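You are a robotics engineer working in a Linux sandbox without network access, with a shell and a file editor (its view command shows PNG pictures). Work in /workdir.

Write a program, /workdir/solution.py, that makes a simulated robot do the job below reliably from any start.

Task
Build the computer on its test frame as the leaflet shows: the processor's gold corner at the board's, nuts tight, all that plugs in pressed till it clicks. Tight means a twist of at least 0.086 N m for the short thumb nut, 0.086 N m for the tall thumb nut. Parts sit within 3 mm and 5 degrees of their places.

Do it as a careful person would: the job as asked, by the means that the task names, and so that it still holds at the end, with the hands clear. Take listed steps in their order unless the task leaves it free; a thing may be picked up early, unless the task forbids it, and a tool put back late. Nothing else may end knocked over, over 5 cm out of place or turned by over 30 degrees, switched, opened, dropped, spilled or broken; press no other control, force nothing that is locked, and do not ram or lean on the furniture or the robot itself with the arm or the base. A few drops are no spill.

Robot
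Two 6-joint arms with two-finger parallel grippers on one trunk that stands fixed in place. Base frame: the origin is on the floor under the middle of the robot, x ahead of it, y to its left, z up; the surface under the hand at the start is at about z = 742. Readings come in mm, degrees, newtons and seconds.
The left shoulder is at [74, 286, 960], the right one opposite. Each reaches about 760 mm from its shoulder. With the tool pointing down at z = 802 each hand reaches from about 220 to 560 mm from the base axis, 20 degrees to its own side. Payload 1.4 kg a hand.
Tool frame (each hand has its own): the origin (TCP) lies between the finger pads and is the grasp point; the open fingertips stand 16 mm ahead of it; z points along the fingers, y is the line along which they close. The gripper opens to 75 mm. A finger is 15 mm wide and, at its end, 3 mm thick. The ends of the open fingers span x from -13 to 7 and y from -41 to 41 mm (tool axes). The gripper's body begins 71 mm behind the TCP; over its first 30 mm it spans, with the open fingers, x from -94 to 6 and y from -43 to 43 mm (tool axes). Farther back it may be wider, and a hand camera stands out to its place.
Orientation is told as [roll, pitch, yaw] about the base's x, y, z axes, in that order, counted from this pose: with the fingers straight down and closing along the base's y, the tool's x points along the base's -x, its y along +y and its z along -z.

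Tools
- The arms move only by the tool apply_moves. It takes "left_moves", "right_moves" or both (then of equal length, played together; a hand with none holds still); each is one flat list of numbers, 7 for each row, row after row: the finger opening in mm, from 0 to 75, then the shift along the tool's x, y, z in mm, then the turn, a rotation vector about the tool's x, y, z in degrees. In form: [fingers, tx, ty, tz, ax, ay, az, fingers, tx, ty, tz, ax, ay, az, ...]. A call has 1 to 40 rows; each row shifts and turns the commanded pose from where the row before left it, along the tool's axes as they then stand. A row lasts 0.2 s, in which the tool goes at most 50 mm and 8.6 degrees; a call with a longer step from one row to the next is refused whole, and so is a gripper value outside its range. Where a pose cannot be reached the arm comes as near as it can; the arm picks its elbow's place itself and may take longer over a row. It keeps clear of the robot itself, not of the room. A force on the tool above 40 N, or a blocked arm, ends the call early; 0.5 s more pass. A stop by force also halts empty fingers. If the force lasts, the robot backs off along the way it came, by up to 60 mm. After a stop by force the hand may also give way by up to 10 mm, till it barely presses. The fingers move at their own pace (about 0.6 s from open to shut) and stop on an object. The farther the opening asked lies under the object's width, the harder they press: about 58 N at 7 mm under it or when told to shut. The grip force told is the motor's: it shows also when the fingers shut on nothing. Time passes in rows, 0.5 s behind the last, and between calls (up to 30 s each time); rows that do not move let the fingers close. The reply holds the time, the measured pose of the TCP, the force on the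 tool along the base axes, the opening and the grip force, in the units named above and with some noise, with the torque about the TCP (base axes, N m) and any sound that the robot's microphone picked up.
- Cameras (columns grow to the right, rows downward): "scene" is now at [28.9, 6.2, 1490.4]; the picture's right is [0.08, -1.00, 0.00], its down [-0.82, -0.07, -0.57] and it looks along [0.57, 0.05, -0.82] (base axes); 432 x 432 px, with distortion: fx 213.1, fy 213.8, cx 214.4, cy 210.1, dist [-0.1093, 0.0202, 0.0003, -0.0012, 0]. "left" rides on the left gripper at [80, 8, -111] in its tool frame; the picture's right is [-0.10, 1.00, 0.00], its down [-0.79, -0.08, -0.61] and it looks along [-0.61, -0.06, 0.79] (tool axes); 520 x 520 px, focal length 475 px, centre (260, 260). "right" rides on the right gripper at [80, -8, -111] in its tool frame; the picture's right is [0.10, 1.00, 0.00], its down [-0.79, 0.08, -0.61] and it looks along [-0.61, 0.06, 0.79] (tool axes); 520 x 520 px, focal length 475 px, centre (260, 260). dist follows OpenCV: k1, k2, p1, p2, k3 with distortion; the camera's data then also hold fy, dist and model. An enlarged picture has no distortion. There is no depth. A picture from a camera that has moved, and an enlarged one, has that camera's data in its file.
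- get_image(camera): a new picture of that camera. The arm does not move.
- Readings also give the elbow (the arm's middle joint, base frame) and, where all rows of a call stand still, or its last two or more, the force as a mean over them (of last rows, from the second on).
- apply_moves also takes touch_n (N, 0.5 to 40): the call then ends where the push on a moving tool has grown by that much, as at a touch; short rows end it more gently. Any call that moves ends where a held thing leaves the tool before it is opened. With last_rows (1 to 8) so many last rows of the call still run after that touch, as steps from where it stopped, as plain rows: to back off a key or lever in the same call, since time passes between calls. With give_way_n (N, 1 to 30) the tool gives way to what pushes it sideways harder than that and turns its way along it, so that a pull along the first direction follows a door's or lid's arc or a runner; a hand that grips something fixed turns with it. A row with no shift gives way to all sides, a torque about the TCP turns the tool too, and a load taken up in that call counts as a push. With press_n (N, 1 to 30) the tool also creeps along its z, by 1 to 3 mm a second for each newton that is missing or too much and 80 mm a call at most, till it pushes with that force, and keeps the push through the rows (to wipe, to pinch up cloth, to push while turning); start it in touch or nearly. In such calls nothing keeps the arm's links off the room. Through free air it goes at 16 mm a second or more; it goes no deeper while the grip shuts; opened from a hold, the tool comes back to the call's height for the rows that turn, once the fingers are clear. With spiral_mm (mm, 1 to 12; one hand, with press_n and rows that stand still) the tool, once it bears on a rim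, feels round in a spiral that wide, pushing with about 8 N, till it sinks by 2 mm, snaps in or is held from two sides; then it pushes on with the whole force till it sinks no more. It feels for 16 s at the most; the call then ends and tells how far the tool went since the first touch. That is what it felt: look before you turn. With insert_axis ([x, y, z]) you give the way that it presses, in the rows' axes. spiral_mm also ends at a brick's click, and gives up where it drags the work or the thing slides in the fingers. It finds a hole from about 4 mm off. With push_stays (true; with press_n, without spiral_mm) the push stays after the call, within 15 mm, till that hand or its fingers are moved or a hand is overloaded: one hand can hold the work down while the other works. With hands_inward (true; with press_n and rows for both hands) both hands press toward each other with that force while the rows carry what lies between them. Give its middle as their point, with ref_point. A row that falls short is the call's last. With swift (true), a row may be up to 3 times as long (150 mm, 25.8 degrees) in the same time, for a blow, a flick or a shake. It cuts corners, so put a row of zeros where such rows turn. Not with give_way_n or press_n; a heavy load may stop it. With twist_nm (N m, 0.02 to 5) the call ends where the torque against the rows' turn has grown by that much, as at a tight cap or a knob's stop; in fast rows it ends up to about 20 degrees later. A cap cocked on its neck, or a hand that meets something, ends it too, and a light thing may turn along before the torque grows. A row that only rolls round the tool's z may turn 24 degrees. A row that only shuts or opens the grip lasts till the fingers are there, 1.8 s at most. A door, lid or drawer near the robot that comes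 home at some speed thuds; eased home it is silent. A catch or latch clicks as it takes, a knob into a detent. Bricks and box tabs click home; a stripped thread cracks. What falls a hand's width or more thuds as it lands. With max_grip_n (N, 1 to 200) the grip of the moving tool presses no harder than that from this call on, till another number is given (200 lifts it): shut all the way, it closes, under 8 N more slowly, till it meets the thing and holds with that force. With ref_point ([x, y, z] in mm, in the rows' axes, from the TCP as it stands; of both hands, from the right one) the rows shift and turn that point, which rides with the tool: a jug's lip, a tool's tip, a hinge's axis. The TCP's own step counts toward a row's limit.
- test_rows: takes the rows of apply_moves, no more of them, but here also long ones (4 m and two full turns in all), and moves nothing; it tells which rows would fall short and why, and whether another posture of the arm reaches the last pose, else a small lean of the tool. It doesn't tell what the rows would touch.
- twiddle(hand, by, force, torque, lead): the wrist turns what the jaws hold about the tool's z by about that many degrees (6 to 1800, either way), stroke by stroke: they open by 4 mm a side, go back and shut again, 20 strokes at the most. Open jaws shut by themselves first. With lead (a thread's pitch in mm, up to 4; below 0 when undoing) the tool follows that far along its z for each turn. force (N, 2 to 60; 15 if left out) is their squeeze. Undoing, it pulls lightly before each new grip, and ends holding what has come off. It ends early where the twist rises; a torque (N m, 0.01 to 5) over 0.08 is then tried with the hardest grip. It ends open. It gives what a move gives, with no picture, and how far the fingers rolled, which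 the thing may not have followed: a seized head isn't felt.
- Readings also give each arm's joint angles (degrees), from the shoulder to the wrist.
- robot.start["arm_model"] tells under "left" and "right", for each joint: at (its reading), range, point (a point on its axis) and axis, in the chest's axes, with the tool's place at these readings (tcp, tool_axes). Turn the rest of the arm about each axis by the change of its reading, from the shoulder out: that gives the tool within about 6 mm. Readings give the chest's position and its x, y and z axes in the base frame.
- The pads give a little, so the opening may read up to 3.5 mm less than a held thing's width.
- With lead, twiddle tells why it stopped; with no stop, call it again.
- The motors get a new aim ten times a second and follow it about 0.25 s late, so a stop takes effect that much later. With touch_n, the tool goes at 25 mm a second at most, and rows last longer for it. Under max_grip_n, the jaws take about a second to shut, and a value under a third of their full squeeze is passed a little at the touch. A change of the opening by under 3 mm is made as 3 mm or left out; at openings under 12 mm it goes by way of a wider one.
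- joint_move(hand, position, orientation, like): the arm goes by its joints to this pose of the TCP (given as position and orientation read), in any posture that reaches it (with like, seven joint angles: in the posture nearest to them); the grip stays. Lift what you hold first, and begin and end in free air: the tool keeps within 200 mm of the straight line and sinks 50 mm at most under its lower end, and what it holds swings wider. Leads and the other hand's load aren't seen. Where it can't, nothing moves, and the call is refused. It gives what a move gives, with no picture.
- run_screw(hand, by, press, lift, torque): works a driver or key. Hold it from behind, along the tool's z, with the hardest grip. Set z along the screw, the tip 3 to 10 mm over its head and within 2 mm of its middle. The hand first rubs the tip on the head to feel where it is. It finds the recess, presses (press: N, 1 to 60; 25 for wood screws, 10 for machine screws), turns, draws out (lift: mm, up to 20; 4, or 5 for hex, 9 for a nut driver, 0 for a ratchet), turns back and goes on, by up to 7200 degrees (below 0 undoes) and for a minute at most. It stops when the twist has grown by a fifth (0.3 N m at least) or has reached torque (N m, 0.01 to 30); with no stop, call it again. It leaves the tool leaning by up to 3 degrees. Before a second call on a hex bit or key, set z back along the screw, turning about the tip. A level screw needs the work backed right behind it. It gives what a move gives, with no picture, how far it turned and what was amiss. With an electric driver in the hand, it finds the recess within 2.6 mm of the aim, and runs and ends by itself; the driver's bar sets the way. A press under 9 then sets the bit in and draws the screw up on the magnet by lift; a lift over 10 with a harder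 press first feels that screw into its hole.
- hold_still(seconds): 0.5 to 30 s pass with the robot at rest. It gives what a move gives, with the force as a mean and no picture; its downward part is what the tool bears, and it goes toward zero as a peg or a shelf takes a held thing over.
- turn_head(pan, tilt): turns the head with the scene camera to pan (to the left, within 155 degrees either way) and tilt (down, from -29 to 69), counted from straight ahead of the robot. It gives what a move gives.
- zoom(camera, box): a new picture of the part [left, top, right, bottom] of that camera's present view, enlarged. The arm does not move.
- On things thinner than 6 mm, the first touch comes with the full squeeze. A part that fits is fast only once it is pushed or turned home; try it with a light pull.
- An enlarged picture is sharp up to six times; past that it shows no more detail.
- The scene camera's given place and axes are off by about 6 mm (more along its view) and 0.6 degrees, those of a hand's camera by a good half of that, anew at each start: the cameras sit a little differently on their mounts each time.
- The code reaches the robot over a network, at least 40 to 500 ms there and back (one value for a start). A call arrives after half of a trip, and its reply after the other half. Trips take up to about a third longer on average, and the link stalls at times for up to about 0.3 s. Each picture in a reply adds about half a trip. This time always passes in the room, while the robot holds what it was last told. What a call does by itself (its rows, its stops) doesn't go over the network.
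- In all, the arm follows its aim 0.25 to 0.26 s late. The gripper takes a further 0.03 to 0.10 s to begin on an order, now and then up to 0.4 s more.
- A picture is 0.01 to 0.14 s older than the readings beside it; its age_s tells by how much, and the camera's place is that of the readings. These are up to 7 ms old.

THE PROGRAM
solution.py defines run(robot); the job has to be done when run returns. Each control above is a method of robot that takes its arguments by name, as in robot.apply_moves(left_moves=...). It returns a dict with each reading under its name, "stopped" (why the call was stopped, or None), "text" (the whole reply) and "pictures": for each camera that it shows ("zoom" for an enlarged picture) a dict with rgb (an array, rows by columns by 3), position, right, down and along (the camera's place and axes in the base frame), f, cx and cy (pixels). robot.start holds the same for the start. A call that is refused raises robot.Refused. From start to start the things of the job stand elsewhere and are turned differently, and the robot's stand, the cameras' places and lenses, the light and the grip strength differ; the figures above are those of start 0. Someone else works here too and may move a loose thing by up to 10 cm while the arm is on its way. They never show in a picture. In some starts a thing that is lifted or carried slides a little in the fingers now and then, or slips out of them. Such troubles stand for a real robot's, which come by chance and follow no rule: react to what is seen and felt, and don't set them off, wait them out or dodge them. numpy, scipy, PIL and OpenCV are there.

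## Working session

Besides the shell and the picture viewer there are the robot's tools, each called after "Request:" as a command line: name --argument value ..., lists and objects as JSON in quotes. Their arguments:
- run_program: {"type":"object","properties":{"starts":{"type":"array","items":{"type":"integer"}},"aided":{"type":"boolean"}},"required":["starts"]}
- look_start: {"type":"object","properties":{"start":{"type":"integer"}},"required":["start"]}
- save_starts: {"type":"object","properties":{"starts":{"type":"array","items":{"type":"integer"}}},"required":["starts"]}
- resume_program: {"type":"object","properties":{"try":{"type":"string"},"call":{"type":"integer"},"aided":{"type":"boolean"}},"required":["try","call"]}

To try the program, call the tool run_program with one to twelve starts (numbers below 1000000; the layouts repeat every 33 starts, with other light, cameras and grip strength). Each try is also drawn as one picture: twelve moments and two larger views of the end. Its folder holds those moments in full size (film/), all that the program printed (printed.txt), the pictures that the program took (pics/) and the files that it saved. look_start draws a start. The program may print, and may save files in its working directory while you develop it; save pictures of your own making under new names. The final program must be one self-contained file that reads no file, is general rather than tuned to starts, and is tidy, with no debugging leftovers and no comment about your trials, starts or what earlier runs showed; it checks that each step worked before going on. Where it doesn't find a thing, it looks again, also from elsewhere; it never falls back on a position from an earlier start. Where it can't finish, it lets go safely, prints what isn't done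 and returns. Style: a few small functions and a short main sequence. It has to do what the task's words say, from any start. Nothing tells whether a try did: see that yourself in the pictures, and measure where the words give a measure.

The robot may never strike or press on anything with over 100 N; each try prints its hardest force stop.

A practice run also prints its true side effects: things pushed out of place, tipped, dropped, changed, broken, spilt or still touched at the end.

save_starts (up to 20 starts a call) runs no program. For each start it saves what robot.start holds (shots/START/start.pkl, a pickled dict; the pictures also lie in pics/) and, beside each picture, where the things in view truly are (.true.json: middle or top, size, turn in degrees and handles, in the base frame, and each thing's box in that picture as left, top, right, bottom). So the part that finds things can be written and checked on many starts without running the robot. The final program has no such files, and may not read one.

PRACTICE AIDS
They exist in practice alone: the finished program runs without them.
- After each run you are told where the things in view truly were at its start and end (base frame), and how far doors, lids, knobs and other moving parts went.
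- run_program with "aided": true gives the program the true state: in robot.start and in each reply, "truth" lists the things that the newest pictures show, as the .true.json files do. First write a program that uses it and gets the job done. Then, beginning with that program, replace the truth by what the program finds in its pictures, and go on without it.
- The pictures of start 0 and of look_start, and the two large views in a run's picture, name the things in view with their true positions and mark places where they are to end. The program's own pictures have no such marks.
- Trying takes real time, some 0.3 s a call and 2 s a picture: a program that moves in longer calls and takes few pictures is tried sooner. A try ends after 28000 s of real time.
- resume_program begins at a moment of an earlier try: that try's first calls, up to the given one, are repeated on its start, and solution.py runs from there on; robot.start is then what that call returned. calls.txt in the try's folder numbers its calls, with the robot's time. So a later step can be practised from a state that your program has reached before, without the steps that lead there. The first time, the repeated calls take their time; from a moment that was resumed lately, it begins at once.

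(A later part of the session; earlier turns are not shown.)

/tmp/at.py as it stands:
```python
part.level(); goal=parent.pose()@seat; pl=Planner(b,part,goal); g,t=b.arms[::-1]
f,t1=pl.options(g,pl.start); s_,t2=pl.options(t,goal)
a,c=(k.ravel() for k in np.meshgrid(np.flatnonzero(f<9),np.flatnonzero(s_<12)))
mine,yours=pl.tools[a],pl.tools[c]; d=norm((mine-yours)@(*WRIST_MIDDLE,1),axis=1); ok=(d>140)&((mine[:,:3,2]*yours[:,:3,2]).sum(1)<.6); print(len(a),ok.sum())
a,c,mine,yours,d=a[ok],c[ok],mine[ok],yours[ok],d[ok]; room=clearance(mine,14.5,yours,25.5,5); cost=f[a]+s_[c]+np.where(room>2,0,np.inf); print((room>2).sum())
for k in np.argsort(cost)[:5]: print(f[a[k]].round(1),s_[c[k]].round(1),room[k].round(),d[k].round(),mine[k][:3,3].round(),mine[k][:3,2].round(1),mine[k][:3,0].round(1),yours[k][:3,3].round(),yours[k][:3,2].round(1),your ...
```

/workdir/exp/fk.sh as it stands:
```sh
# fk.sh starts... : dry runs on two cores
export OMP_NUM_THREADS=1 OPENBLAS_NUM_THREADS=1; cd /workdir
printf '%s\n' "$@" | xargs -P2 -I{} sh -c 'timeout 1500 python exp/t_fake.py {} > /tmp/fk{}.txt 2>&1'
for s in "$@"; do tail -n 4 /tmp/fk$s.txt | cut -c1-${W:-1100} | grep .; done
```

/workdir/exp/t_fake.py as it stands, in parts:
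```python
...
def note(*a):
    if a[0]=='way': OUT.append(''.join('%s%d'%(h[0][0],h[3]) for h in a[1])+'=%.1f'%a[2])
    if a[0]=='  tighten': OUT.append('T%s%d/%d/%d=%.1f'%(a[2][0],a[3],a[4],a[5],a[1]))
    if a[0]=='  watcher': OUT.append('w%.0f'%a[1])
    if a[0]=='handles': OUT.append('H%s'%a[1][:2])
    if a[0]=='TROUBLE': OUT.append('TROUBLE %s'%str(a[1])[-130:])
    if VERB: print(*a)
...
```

```bash
cd /workdir; sed -i "s/    if a\[0\]=='  watcher': OUT.append('w%.0f'%a\[1\])/    if a[0]=='  watcher' and a[1]>5.5: OUT.append('w%.0f'%a[1])/; s/OUT.append('T%s%d\/%d\/%d=%.1f'%(a\[2\]\[0\],a\[3\],a\[4\],a\[5\],a\[1\]))/OUT.append('T%.0f'%a[1])/; s/+'=%.1f'%a\[2\])/+'=%.0f'%a[2])/" exp/t_fake.py; W=520 bash exp/fk.sh 0 1 2 3 4 5 6 7 8 9 10 11
```

```text
0 H[-20.  24.]|0 l10=2|1 l8r140=7 T3|2 l28=4 T2|3 l0=3|4 l36=13 r0l110=8|5 l5=1|6 l0=1|7 r30=2|8 r10=1|9 l0=1|10 l36=4 T3|11 l2r111=5 T2|12 r20=2|13 r40=3|14 r5=1|15 r25=1|16 r20=1|17 l0=1|18 r55l45=10|19 r25=2 sim 1556 cpu 43
1 H[-80.  30.]|0 l10=2|1 l0=8 l40=5 T3|2 l7r92=7 T2|3 l0=3|4 l12r98=8|5 l0=1|6 l5=1|7 r5=1|8 r10=1|9 r0=1|10 l11r106=6 T2|11 l20=3 T3|12 r5=1|13 r5=1|14 r40=2|15 r35=2|16 r25=2|17 r50=7|18 r25=2|19 r50=8 sim 1501 cpu 37
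2 H[-56.  24.]|0 l10=2|1 l1=10 l5r91=6 T3|2 l35=2 T3|3 l15=14 l0=4|4 r11=16 r0l100=9|5 l0=1|6 l10=2|7 r0=1|8 r15=1|9 r25=5|10 l33=4 T2|11 l0=1 T3|12 r5=7 r0=2|13 r0l90=17 l20r90=7|14 r50=4|15 r20=1|16 r40=4 w6|17 l0=1|18 r5=1|19 r25=2 sim 1685 cpu 55
3 H[-170.   36.]|0 l10=4|1 l14r109=7 T3|2 r45=5 T2|3 l0=3|4 l32=8|5 l10=1|6 l5=1|7 r10=1|8 r5=1|9 r5=1|10 l7r83=5 T3|11 l6r84=5 T2|12 r0=1|13 r15=1|14 r10=1|15 r30=2|16 r30=2|17 l0=5|18 r35=3|19 r35=2 sim 1575 cpu 32
4 H[-152.   12.]|0 l25=6|1 l14r131=8 T3|2 l32=3 T2|3 l0=3|4 l10r160=7|5 l10=1|6 l0=1|7 r25=2|8 r15=1|9 r15=1|10 l0=1 T3|11 l29=3 T3|12 r20=2|13 r40=3|14 r20=1|15 r40=7|16 r40=7|17 l5=2|18 r60l5=9|19 r45=4 sim 1549 cpu 35
5 H[-176.   12.]|0 l10=3|1 l20r115=7 T3|2 l5r90=6 T3|3 l0=3|4 r5l120=9|5 l10=1|6 l0=1|7 r5=1|8 r5=1|9 r0=1|10 l5r92=5 T3|11 l0r95=7 T2|12 r5=1|13 r15=1|14 r10=1|15 r30=2|16 r30=2|17 l10=5|18 r35=3|19 r35=2 sim 1578 cpu 36
6 H[-62.  42.]|0 l10=2|1 l15r92=8 T3|2 l4r91=6 T2|3 r10=4|4 l17r112=9|5 l5=1|6 l30=3|7 r0=1|8 r5=1|9 r5=1|10 l35=4 T3|11 l3r118=5 T2|12 r0=1|13 r0=1|14 r25=2|15 r25=2|16 r20=1|17 r35=2|18 r20=2|19 r35=3 sim 1511 cpu 32
7 H[-182.    6.]|0 l25=5|1 l3=7 l35=4 T3|2 l1=7 l35=4 T2|3 l0=3|4 l1r111=7|5 l0=1|6 l0=1|7 r20=1|8 r5=1|9 r5=1|10 l35=5 T3|11 l31=4 T3|12 r10=1|13 r30=2|14 r10=1|15 r30=2|16 r30=2|17 l0=1|18 r50=6|19 r30=2 sim 1513 cpu 39
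8 H[-26. -54.]|0 l10=3|1 l40=4 T3|2 l1r91=6 T2|3 l10=4|4 l13r87=9 w6|5 l5=1|6 l20=2|7 r5=1|8 r5=1|9 r0=1|10 l15r90=5 T3|11 l1r93=5 T2|12 r0=1|13 r5=1|14 r30=2|15 r35=2|16 r30=2|17 l0r110=12 l10r95=5|18 r35=2|19 r40=4 sim 1612 cpu 41
9 H[-92.  30.]|0 l25=5|1 l9r82=8 T3|2 l41=4 T3|3 l0=3|4 l6r155=7|5 l5=1|6 l0=1|7 r30=2|8 r10=1|9 r15=1|10 l15r110=6 T3|11 l15r113=7 T3|12 r15=2|13 r40=3|14 r15=1|15 r35=3|16 r35=5|17 l0=1|18 r60l5=9|19 r40=3 sim 1589 cpu 32
10 H[-134.   12.]|0 l25=5|1 l37=5 T3|2 l26=4 T3|3 l0=3|4 l47=8 l20=2|5 l0=1|6 l0=1|7 l30=3|8 r30=2|9 l10=1|10 l37=4 T3|11 l6r123=6 T3|12 l30=5|13 r20l90=17 r20l90=7|14 r20=1|15 r50=6|16 r45=3|17 l0=1|18 r60l5=8|19 r40=3 sim 1691 cpu 48
11 H[-134.   48.]|0 l25=5|1 l40=4 T3|2 l14r101=7 T2|3 l0=3|4 l0=10 l40=7|5 l10=1|6 l0=1|7 r25=2|8 r10=1|9 r10=1|10 l11r108=5 T3|11 l17r96=5 T3|12 r15=1|13 r40=3|14 r20=1|15 r35=3|16 r35=4|17 l5=2|18 r60l5=10|19 r40=3 sim 1599 cpu 42
```

```bash
cd /workdir; ls; ls src exp; wc -l src/*; cat exp/r3.py; cat exp/build.py
```

```text
exp
mont.py
pics
runs
shots
solution.py
src
start0
exp:
base.py
build.py
cases.pkl
cases.py
dev.py
e1.py
e2.py
e3.py
e4.py
e5.py
e6.py
ed.py
fake.py
fing.pkl
fk.sh
lay0.pkl
lay1.pkl
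lay10.pkl
lay11.pkl
lay2.pkl
lay3.pkl
lay4.pkl
lay5.pkl
lay6.pkl
lay7.pkl
lay8.pkl
lay9.pkl
ltray.pkl
mod1.py
mod2.py
ms.py
mv.py
new0.pkl
new1.pkl
new10.pkl
new11.pkl
new2.pkl
new3.pkl
new4.pkl
new5.pkl
new6.pkl
new7.pkl
new8.pkl
new9.pkl
off.py
par.sh
pk.py
poses.pkl
r1.py
r2.py
r3.py
r4.py
r5.py
rtray.pkl
scam.pkl
show.py
src_v1
src_v2
sum.py
t_cand.py
t_fake.py
t_plan.py
t_spot.py
t_survey.py
t_survey.sh
te.py
tr.sh
tt.py
u.py
v.py
wt.py

src:
10_geom.py
20_models.py
25_parts.py
30_vision.py
40_kin.py
50_world.py
55_search.py
57_room.py
60_arm.py
65_bench.py
70_find.py
75_plan.py
80_skills.py
85_fit.py
90_main.py
   123 src/10_geom.py
    68 src/20_models.py
    84 src/25_parts.py
   203 src/30_vision.py
    56 src/40_kin.py
   198 src/50_world.py
   178 src/55_search.py
    67 src/57_room.py
   146 src/60_arm.py
   161 src/65_bench.py
    79 src/70_find.py
   242 src/75_plan.py
   281 src/80_skills.py
   144 src/85_fit.py
    69 src/90_main.py
  2099 total
TRIES=5
def run(robot):
    try:
        if STATE: bench=restore_state(robot,STATE); first=int(TAG)
        else:
            bench=Bench(robot); bench.face_table(); persist(survey,bench); save_state(bench,'s'); first=0; persist(calibrate,bench,bench.arms)
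            persist(bring_frame_near,bench)
        for i,(kind,on_board,seat) in list(enumerate(STEPS))[first:globals().get('LAST',99)]:
            note('STEP',i,kind.name); save_state(bench,str(i))
            part=next(p for p in bench.parts if p.kind is kind and not p.fitted)
            try: persist(mount,bench,part,bench.board if on_board else bench.frame,seat)
            except Exception as e:
                note('FAILED',i,e); print(i,str(e)[:70])
                if i==0: break
                with contextlib.suppress(Exception): recover(bench); stand_down(bench)
                for arm in bench.arms:
                    if arm.load: arm.load.put(None,arm.load.pose(),(1,)*6); arm.load.solids=None; arm.release()
                part.fitted=True
            finish()
        persist(stand_down,bench); note('STEP',20,'end')
    except Exception:
        print(traceback.format_exc()[-400:])
    finish()
# build.py script.py [run tag]  -> solution.py (dev build; with a saved state embedded for resume)
import sys,glob,base64,zlib,pickle
s=''.join(open(f).read() for f in sorted(glob.glob('/workdir/src/[0-9]*.py')))
if len(sys.argv)>1:
    s+=open('/workdir/exp/dev.py').read()+'\nSTATE=None\n'
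    if len(sys.argv)>2:
        raw=open(f'/workdir/runs/{sys.argv[2]}/state_{sys.argv[3]}.pkl','rb').read(); print('resume at call',pickle.loads(raw)['calls'])
        s+='STATE=pickle.loads(zlib.decompress(base64.b64decode(%r))); TAG=%r\n'%(base64.b64encode(zlib.compress(raw)).decode(),sys.argv[3])
    s+=open(sys.argv[1]).read()
compile(s,'solution.py','exec'); open('/workdir/solution.py','w').write(s)
```

```bash
cd /workdir; cat src/10_geom.py src/20_models.py src/25_parts.py
```

```text
"""Builds the computer on its test frame."""
import collections
import contextlib
import functools
import itertools
import re

import cv2
import numpy as np
from scipy.spatial import ConvexHull
from scipy.spatial.transform import Rotation

# ---------------------------------------------------------------- poses (4 x 4, mm and degrees)

inv, norm = np.linalg.inv, np.linalg.norm
X, Y, Z = np.eye(3)


def shift(x=0., y=0., z=0.):
    pose = np.eye(4)
    pose[:3, 3] = x, y, z
    return pose


def turn(x=0., y=0., z=0.):
    pose = np.eye(4)
    pose[:3, :3] = cv2.Rodrigues(np.radians([x, y, z]))[0]
    return pose


def turn_of(pose):
    return Rotation.from_matrix(pose[:3, :3]).as_rotvec(degrees=True)


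def yaw_of(pose):
    return np.degrees(np.arctan2(pose[1, 0], pose[0, 0]))


def tilt_of(pose):
    return np.degrees(np.arccos(np.clip(pose[2, 2], -1, 1)))


def apply(pose, points):
    return np.asarray(points, float) @ pose[:3, :3].T + pose[:3, 3]


def about(point, step):
    """The motion that turns by step[3:] about the point and shifts by step[:3]."""
    return shift(*(point + step[:3])) @ turn(*step[3:]) @ shift(*-point)


def step_to(a, b):
    """Shift and turn, in the outer axes, that lead from pose a to pose b."""
    return np.r_[b[:3, 3] - a[:3, 3], turn_of(b @ inv(a))]


def unit(v):
    return v / np.maximum(norm(v, axis=-1, keepdims=True), 1e-9)


# ---------------------------------------------------------------- shapes, made of convex solids

class Solid:
    def __init__(self, points, colour):
        self.points, self.colour = np.array(points, float), np.array(colour, float)
        self.box = np.array(list(itertools.product(*zip(self.points.min(0), self.points.max(0)))))
        hull = ConvexHull(self.points)
        self.planes = np.unique(hull.equations.round(5) + 0., axis=0)
        normal = hull.equations[:, :3]
        edges = [(np.delete(hull.simplices[f], k), normal[[f, g]]) for f, row in enumerate(hull.neighbors)
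                 for k, g in enumerate(row) if f < g and normal[f] @ normal[g] < .9999]
        self.edges, self.faces = map(np.array, zip(*edges))

    def moved(self, pose):
        return Solid(apply(pose, self.points), self.colour)


def block(x0, x1, y0, y1, z0, z1, colour):
    return [Solid(list(itertools.product((x0, x1), (y0, y1), (z0, z1))), colour)]


def box(x, y, width, depth, z0, z1, colour):
    return block(x - width / 2, x + width / 2, y - depth / 2, y + depth / 2, z0, z1, colour)


def rod(x, y, width, z0, z1, colour, top=None, sides=16):
    a = np.arange(sides) * 2 * np.pi / sides
    return [Solid([(x + d / 2 * np.cos(t), y + d / 2 * np.sin(t), z)
                   for d, z in ((width, z0), (top or width, z1)) for t in a], colour)]


def pin(x, y, width, z0, z1, colour):
    return rod(x, y, width, z0, z1 - width / 4, colour) + rod(x, y, width, z1 - width / 4, z1, colour, width / 2)


def slot(x, y, width, depth, z0, z1, wall, colour):
    return sum((box(x + s * (width - wall) / 2, y, wall, depth, z0, z1, colour)
                + box(x, y + s * (depth - wall) / 2, width - 2 * wall, wall, z0, z1, colour) for s in (-1, 1)), [])


def plate(outline, z0, z1, colour):
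    return [Solid([(x, y, z) for z in (z0, z1) for x, y in outline], colour)]


def dots(solids, spacing):
    """Points spread over the edges and faces of a shape."""
    found = []
    for solid in solids:
        for corners in solid.points[ConvexHull(solid.points).simplices]:
            n = int(norm(corners - corners[[1, 2, 0]], axis=1).max() / spacing * 1.5) + 1
            found += [np.array([(i, j, n - i - j) for i in range(n + 1) for j in range(n + 1 - i)]) @ corners / n]
    found = np.concatenate(found)
    corners = np.concatenate([solid.points for solid in solids])
    return np.r_[corners, found[np.unique(np.round(found / spacing), axis=0, return_index=True)[1]]]


def distance_to(solids, points):
    """How far the points are from a shape, at least; negative inside it."""
    return np.min([(points @ s.planes[:, :3].T + s.planes[:, 3]).max(-1) for s in solids], 0)


def placed(pose, solids):
    return [solid.moved(pose) for solid in solids]


# ---------------------------------------------------------------- the things (x to the right, y to the back, as on the leaflet)

GREEN, RED, WHITE, BLACK, BLUE = (45, 105, 60), (175, 40, 35), (225, 222, 212), (42, 42, 44), (40, 75, 160)
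STEEL, BRASS, ORANGE, YELLOW = (165, 170, 175), (175, 140, 50), (215, 115, 40), (230, 205, 45)
GREY, MAT, SHADE, MIRROR = (185, 185, 187), (85, 140, 185), (9, 9, 9), (60, 95, 70)
DARK, COPPER, ZINC, TEAL, NAVY = (62, 64, 70), (205, 135, 60), (150, 152, 155), (65, 130, 135), (45, 60, 120)

HOLES = (-75.1, 75.3), (75.2, 75.3), (-63.1, -77), (45.1, -77)
SOCKET = shift(12, -11.7)
BOARD_SHAPE = (box(0, 0, 170, 170, -1.7, 0, GREEN) + sum((rod(x, y, 4.9, -1, .05, BLACK) for x, y in HOLES), [])
         + block(-42, 58, 60.4, 84.4, 0, 32.3, MIRROR) + block(-42, 58, 60.4, 84.4, 32.3, 32.8, STEEL)
         + slot(-46.1, -11.8, 8.3, 140, 0, 6, 1.7, RED) + slot(72.2, -11.8, 8.3, 140, 0, 6, 1.7, RED)
         + slot(-78.2, -7.8, 8.3, 90, 0, 7.9, 1.7, WHITE) + slot(-22, 40.3, 28.3, 7.8, 0, 6.9, 1.6, BLUE)
         + slot(-18, -73.9, 26.1, 9.1, 0, 6.9, 1.6, BLACK)
         + rod(46.1, 42.3, 10.2, 0, 1.8, WHITE) + rod(46.1, 42.3, 2.7, 1.8, 7, BRASS)
         + plate([(-20.2, -28.4), (-20.2, -44), (-4.6, -44)], 0, .1, YELLOW)
         + sum((rod(-33.1, y, 5.9, 0, 6.4, MIRROR) + rod(-33.1, y, 5.9, 6.4, 6.7, GREY) for y in (-19.8, -10.8, -1.8, 7.2)), [])
         + placed(SOCKET, box(0, 0, 44.7, 44.7, 0, 2.7, BLACK))
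         + sum((placed(SOCKET @ turn(0, 0, a), box(0, 20.8, 44.7, 3.1, 2.7, 5.3, WHITE)
                       + box(20.8, 15.1, 3.1, 8.3, 2.7, 5.3, WHITE) + box(-20.8, 15.1, 3.1, 8.3, 2.7, 5.3, WHITE)
                       + rod(0, 45, 8, 0, 6.5, MIRROR) + rod(0, 45, 8, 6.5, 6.8, STEEL) + rod(0, 45, 4, 6.8, 16.5, GREY))
                for a in (0, 180)), []))

BOARD_SEAT = shift(-38.6, 4.7, 15.6)
FRAME = (box(0, 0, 307, 219.7, -3, 0, (150, 150, 158))
         + placed(BOARD_SEAT, sum((rod(x, y, 8.4, -15.6, -1.7, BRASS) + pin(x, y, 3.9, -1.7, top, BRASS)
                                   for (x, y), top in zip(HOLES, (7.3, 3, 3, 7.3))), []))
         + sum((rod(x, 100.1, 10.6, 0, 12.4, BRASS) + pin(x, 100.1, 5.9, 12.4, 19.5, BRASS) for x in (-144, 144)), [])
         + slot(78.1, -37.1, 14.1, 77.3, 0, 25.3, 1.8, ORANGE) + slot(78.1, 47.1, 14.1, 77.3, 0, 25.3, 1.8, ORANGE)
         + slot(128.1, 5.1, 47.6, 157.6, 0, 14.3, 3.2, (20, 20, 20)) + slot(102.1, -97.3, 22.7, 14.7, 0, 12, 4, BLUE)
         + rod(68, -97.3, 15.7, 0, 8.3, BLACK) + rod(68, -97.3, 10.8, 8.3, 9.7, GREY))


def tray(x0, x1, y0, y1):
    return block(x0, x1, y0, y1, -3, 0, GREY) + block(x0 + 1, x1 - 1, y0 + 1, y1 - 1, -6, -3, BLACK)


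LEFT_TRAY = (tray(-100, 100, -260, 90) + box(-55, 0, 10, 140, 0, 14, ZINC) + box(55, 0, 10, 140, 0, 14, ZINC)
             + rod(55, -172, 3, 0, 4.6, ZINC, sides=8) + box(55, -230, 24, 24, 0, 8, ZINC)
             + sum((rod(x, -125, 3.6, 0, 10.6, ZINC, sides=8) + rod(x, -230, 3.6, 0, 4.7, ZINC, sides=8) for x in (-75, -25)), [])
             + slot(55, -122, 19, 11.5, 0, 11, 2, ZINC) + slot(-10, -178, 29, 8, 0, 10.6, 2, ZINC)
             + slot(-70, -178, 27, 10.2, 0, 7, 2, ZINC))
RIGHT_TRAY = (tray(-20, 190, -175, 195) + slot(90, 0, 21.5, 137, 0, 24, 2, ZINC)
              + sum((slot(x, 0, 12.8, 139.8, 0, 18, 2, ZINC) + slot(x * 45 / 42, 145, 13.9, 77, 0, 20, 2, ZINC) for x in (0, 42)), []))

# The mat in the base's axes, from its front left corner, and the room to keep out of beside and behind it.
TABLE_TOP, MAT_WIDTH, MAT_DEPTH = 742, 821, 448
TABLE = (block(0, 600, -MAT_WIDTH, 0, -20, 0, MAT) + block(0, 600, 0, 400, -20, 0, (140, 140, 150))
         + block(62, 400, 20, 400, 0, 33, ORANGE) + block(MAT_DEPTH + 39, 650, -MAT_WIDTH, 400, 0, 200, WHITE)
         + sum((block(MAT_DEPTH + d, 600, -415, 30, 0, 1.7 * d + 25, WHITE) for d in (0, 15, 30, 45)), []))

CHEST_FRONT = 168
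CHEST = block(0, CHEST_FRONT, -420, 420, 795, 852, DARK) + rod(60, 300, 110, 852, 1000, DARK) + rod(60, -300, 110, 852, 1000, DARK)
TIP = 16.3
_LEVELS = [[(x, y, z) for x in xs for y in ys] for z, xs, ys in (
    (13.7, (-6, 6), (0, 2.9)), (-11.7, (-27.3, 5.6), (.6, 7.6)), (-51, (-65.5, 6.4), (3.4, 23.3)), (-70, (-84, 9), (3.4, 23.3)))]
FINGER = [Solid(a + b, SHADE) for a, b in zip(_LEVELS, _LEVELS[1:])]
FINGERS = FINGER, placed(np.diag([1., -1, 1, 1]), FINGER)
PALM = block(-94, 11, -60, 60, -100, -70, SHADE)
WRIST = rod(-44, 0, 70, -200, -100, SHADE, sides=8) + block(0, 96, -22, 22, -128, -97, SHADE)
MOUNT = {'left': shift(80.05, 8.1, -111.3) @ turn(-28.48, -31.42, 91.8),
         'right': shift(80.35, -8.15, -111.75) @ turn(-30.56, -27.75, 81.11)}


def gripper(pose, gap):
    return [(FINGERS[0], pose @ shift(y=gap / 2)), (FINGERS[1], pose @ shift(y=-gap / 2)), (PALM, pose)]


class Kind:
    """A kind of part, with its origin under its middle.

    folds: how many turns about its z leave it as it is. pinches: where it can be taken, as (point, closing axis, width).
    rests: the poses in which it can lie on a level top. entry: how far above its seat it first touches.
    clicks: whether it plugs in. twins: the turns after which only its colours tell that it has been turned. weight: in N."""

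    def __init__(self, name, solids, folds, pinches, rests, entry, clicks=True, twins=(), weight=0.):
        self.name, self.solids, self.pinches, self.entry = name, solids, pinches, entry
        self.clicks, self.twins, self.weight = clicks, twins, weight
        self.turns = np.array([turn(z=a) for a in np.arange(folds) * 360 / folds])
        self.points = np.concatenate([solid.points for solid in solids])
        self.dots, self.sole = dots(solids, 6), self.points[self.points[:, 2] < self.points[:, 2].min() + .3]
        corners = self.points[ConvexHull(self.points).vertices]
        self.feet = np.r_[corners[::len(corners) // 24 + 1], self.dots[::len(self.dots) // 30 + 1]]
        self.middle, self.size = (self.points.min(0) + self.points.max(0)) / 2, norm(np.ptp(self.points, axis=0))
        self.ups = np.concatenate([(rest @ self.turns)[:, 2, :3] for rest in [UP, *rests]])
        self.rests = [shift(*-apply(rest, self.middle)[:2], -apply(rest, self.points)[:, 2].min()) @ rest for rest in rests]

    def within(self, points):
        low, high = points.min(0), points.max(0)
        near = [solid for solid in self.solids if (solid.box[0] < high).all() and (solid.box[-1] > low).all()]
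        return distance_to(near or self.solids[:1], points) < 0


def nut(name, height, lean, entry, colour):
    solids = rod(0, 0, 10, 0, height - 11, colour) + rod(0, 0, 16, height - 11, height, colour) + rod(0, 0, 4.6, -.1, height + .1, BLACK)
    pinches = [((0, 0, height - 5), Y, 16)] + [((0, 0, z), Y, 10) for z in (.5, 11, 20) if z < height - 11]
    return Kind(name, solids, 24, pinches, [UP, turn(y=90 - lean), OVER], entry, False)


UP, OVER, FLAT, FLIPPED = turn(), turn(y=180), turn(y=90), turn(y=-90)
BOARD = Kind('main board', BOARD_SHAPE, 1, [((8, 72.4, 22), Y, 24), ((12, -11.7, 3.2), Y, 44.7), ((12, 3.4, 3.2), X, 44.7)],
             [UP], 6.6, False, weight=3.7)
NUTS = SHORT_NUT, TALL_NUT = nut('short thumb nut', 20, 0, 7.1, BRASS), nut('tall thumb nut', 42, 5, 6.4, BLUE)
PROCESSOR = Kind('processor', box(0, 0, 37.6, 37.6, 0, 1, GREEN) + box(0, 0, 36, 36, 1, 4, GREY) + box(7, 7, 10.2, 10.2, 4, 4.1, (115, 115, 118))
                 + plate([(-17, -17), (-17, -2.8), (-2.8, -17)], 4, 4.1, YELLOW),
                 1, [((0, 0, z), axis, 37) for z in (1.6, 2.4) for axis in (X, Y)], [UP, OVER], 2.4, False, [turn(z=a) for a in (90, 180, 270)])
BEEPER = Kind('beeper', rod(0, 0, 12, 0, 16, BLACK) + rod(0, 0, 9, 16, 16.1, WHITE), 24, [((0, 0, z), Y, 12) for z in (10, 1)],
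              [UP, FLAT, OVER], 5.2, twins=[shift(z=16) @ OVER])
CARD = Kind('wireless card', box(0, 0, 1.7, 22, 0, 7, BRASS) + box(0, 0, 1.7, 22, 7, 28, BLUE) + box(0, 0, 3.3, 18, 10.7, 23.8, GREY),
            2, [((0, 0, 20), X, 3.3), ((0, 0, 20), Y, 22)], [FLAT], 6)
CELL = Kind('coin cell', placed(shift(z=10) @ turn(y=90), rod(0, 0, 20, -1.6, 1.6, GREY, sides=20)),
            2, [((0, 0, 14), X, 3.2), ((0, 0, 10), Y, 20)], [FLAT], 6)
MEMORY = Kind('memory module', box(0, 0, 1.3, 132.2, 0, 7, BRASS) + box(0, 0, 5.9, 132.2, 7, 34, RED) + box(0, 0, 5.9, 120, 34, 37, WHITE),
              2, [((0, y, 28), X, 5.9) for y in (0, -45, 45)] + [((0, y, 18.5), Z, 37) for y in (-40, 40)], [FLAT], 5)
COOLER = Kind('finned cooler', box(0, 0, 15.8, 105.7, 0, 2.2, COPPER) + box(0, 0, 58, 58, 3, 27.7, STEEL)
              + sum((rod(0, 45 * s, 5.5, 0, 2.3, DARK) + rod(25 * s, 25 * s, 3, 27.7, 34.5, GREY, sides=8) for s in (-1, 1)), []),
              2, [((*off * np.cross(axis, Z)[:2], 17), axis, 58) for axis in (X, Y) for off in (0, -18, 18)], [UP], 8.5, False)
FAN = Kind('cooler fan', box(0, 0, 60, 60, 0, 15, BLACK) + rod(0, 0, 54, -.05, 15.05, (150, 80, 35), sides=20) + rod(0, 0, 25, 1, 15.1, ORANGE)
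           + sum((rod(x, y, 5, -.1, 15.1, SHADE, sides=8) for x in (-25.2, 25.2) for y in (-25.2, 25.2)), []),
           4, [((0, y, 8), X, 60) for y in (0, -20, 20)], [UP], 6.8)
GRAPHICS = Kind('graphics card', box(0, 0, 1.8, 130.4, 8, 69, NAVY) + block(-13.6, -.9, -60.3, 60.3, 10, 66.6, DARK)
                + box(0, 0, 1.7, 84, 0, 8, BRASS) + box(-7.35, 0, 4.2, 99, 66.6, 66.7, (100, 180, 235)),
                1, [((-6.35, y, 56), X, 14.5) for y in (0, -40, 40)] + [((-6.35, y, 38.5), Z, 60) for y in (-53, 53)], [FLAT, FLIPPED], 7, weight=1.5)
SUPPLY = Kind('power supply', box(0, 0, 40, 150, 0, 81, DARK), 2, [((0, y, 66), X, 40) for y in (0, -45, 45)], [UP], 14.3, False, weight=5.8)
DRIVE = Kind('solid state drive', box(0, 0, 6.8, 70, 0, 100, BLACK) + box(0, 0, 7, 57, 41, 55, GREY) + box(0, 0, 7, 57, 55, 92, TEAL),
             2, [((0, 0, z), X, 7) for z in (86, 50)] + [((0, 0, 60), Y, 70)], [FLAT], 25.3)
AERIAL = Kind('aerial', rod(0, 0, 12, 0, 21, BLACK) + rod(0, 0, 12, 21, 108, BLACK, 7.6),
              24, [((0, 0, z), Y, 13 - z / 20) for z in (95, 65, 35)], [turn(y=91)], 5.6)
STICK = Kind('boot stick', box(0, 0, 4.5, 12, 0, 13, STEEL) + box(0, 0, 8, 17.3, 13, 50, YELLOW),
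             2, [((0, 0, z), axis, width) for z in (41, 22) for axis, width in ((X, 8), (Y, 17.3))], [FLAT], 10)
POSTS = [(*apply(BOARD_SEAT, (x, y, 0))[:2], 6) for x, y in HOLES] + [(x, 100.1, 6) for x in (-144, 144)]
TEST_FRAME = Kind('test frame', FRAME, 1, [(post, axis, 8.5 + 2 * (post[1] > 100)) for post in POSTS for axis in (X, Y)]
                  + [((78.1, y, 16), X, 14.1) for y in (-50, 60)], [UP], 0, False)

# Where the parts stand on the trays.
LEFT_HOMES = [(BOARD, shift(z=15.7)), (PROCESSOR, shift(55, -230, 8) @ turn(z=90)), (STICK, shift(55, -122) @ turn(z=90)),
              (CARD, shift(-10, -178) @ turn(z=90)), (CELL, shift(-70, -178) @ turn(z=90))]
RIGHT_HOMES = [(MEMORY, shift()), (MEMORY, shift(42)), (GRAPHICS, shift(96.6)), (DRIVE, shift(0, 145)), (DRIVE, shift(45, 145)),
               (AERIAL, shift(105, 160)), (AERIAL, shift(160, 160))]
STRAYS = [SUPPLY, FAN, COOLER, TALL_NUT, TALL_NUT, SHORT_NUT, SHORT_NUT, BEEPER]

# The leaflet's steps: each part, whether it goes on the board or on the frame, and its seat there.
STEPS = [(BOARD, False, BOARD_SEAT), *[(SHORT_NUT, False, BOARD_SEAT @ shift(*HOLES[k])) for k in (0, 3)],
         (PROCESSOR, True, SOCKET @ shift(z=3.4)), (BEEPER, True, shift(46.1, 42.3, 1.8)),
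         (CARD, True, shift(-22, 40.3, 1) @ turn(z=90)), (CELL, True, shift(-18, -73.9, 1) @ turn(z=90)),
         (MEMORY, True, shift(-46.1, -11.8, 1)), (MEMORY, True, shift(72.2, -11.8, 1)), (COOLER, True, SOCKET @ shift(z=8)),
         (TALL_NUT, True, SOCKET @ shift(0, 45, 10.2)), (TALL_NUT, True, SOCKET @ shift(0, -45, 10.2)),
         (FAN, True, SOCKET @ shift(z=35.5)), (GRAPHICS, True, shift(-78.2, -7.8, 1)), (SUPPLY, False, shift(128.1, 5.1)),
         (DRIVE, False, shift(78.1, 47.1)), (DRIVE, False, shift(78.1, -37.1)), (STICK, False, shift(102.1, -97.3, 2) @ turn(z=90)),
         (AERIAL, False, shift(-144, 100.1, 12.4)), (AERIAL, False, shift(144, 100.1, 12.4))]
```

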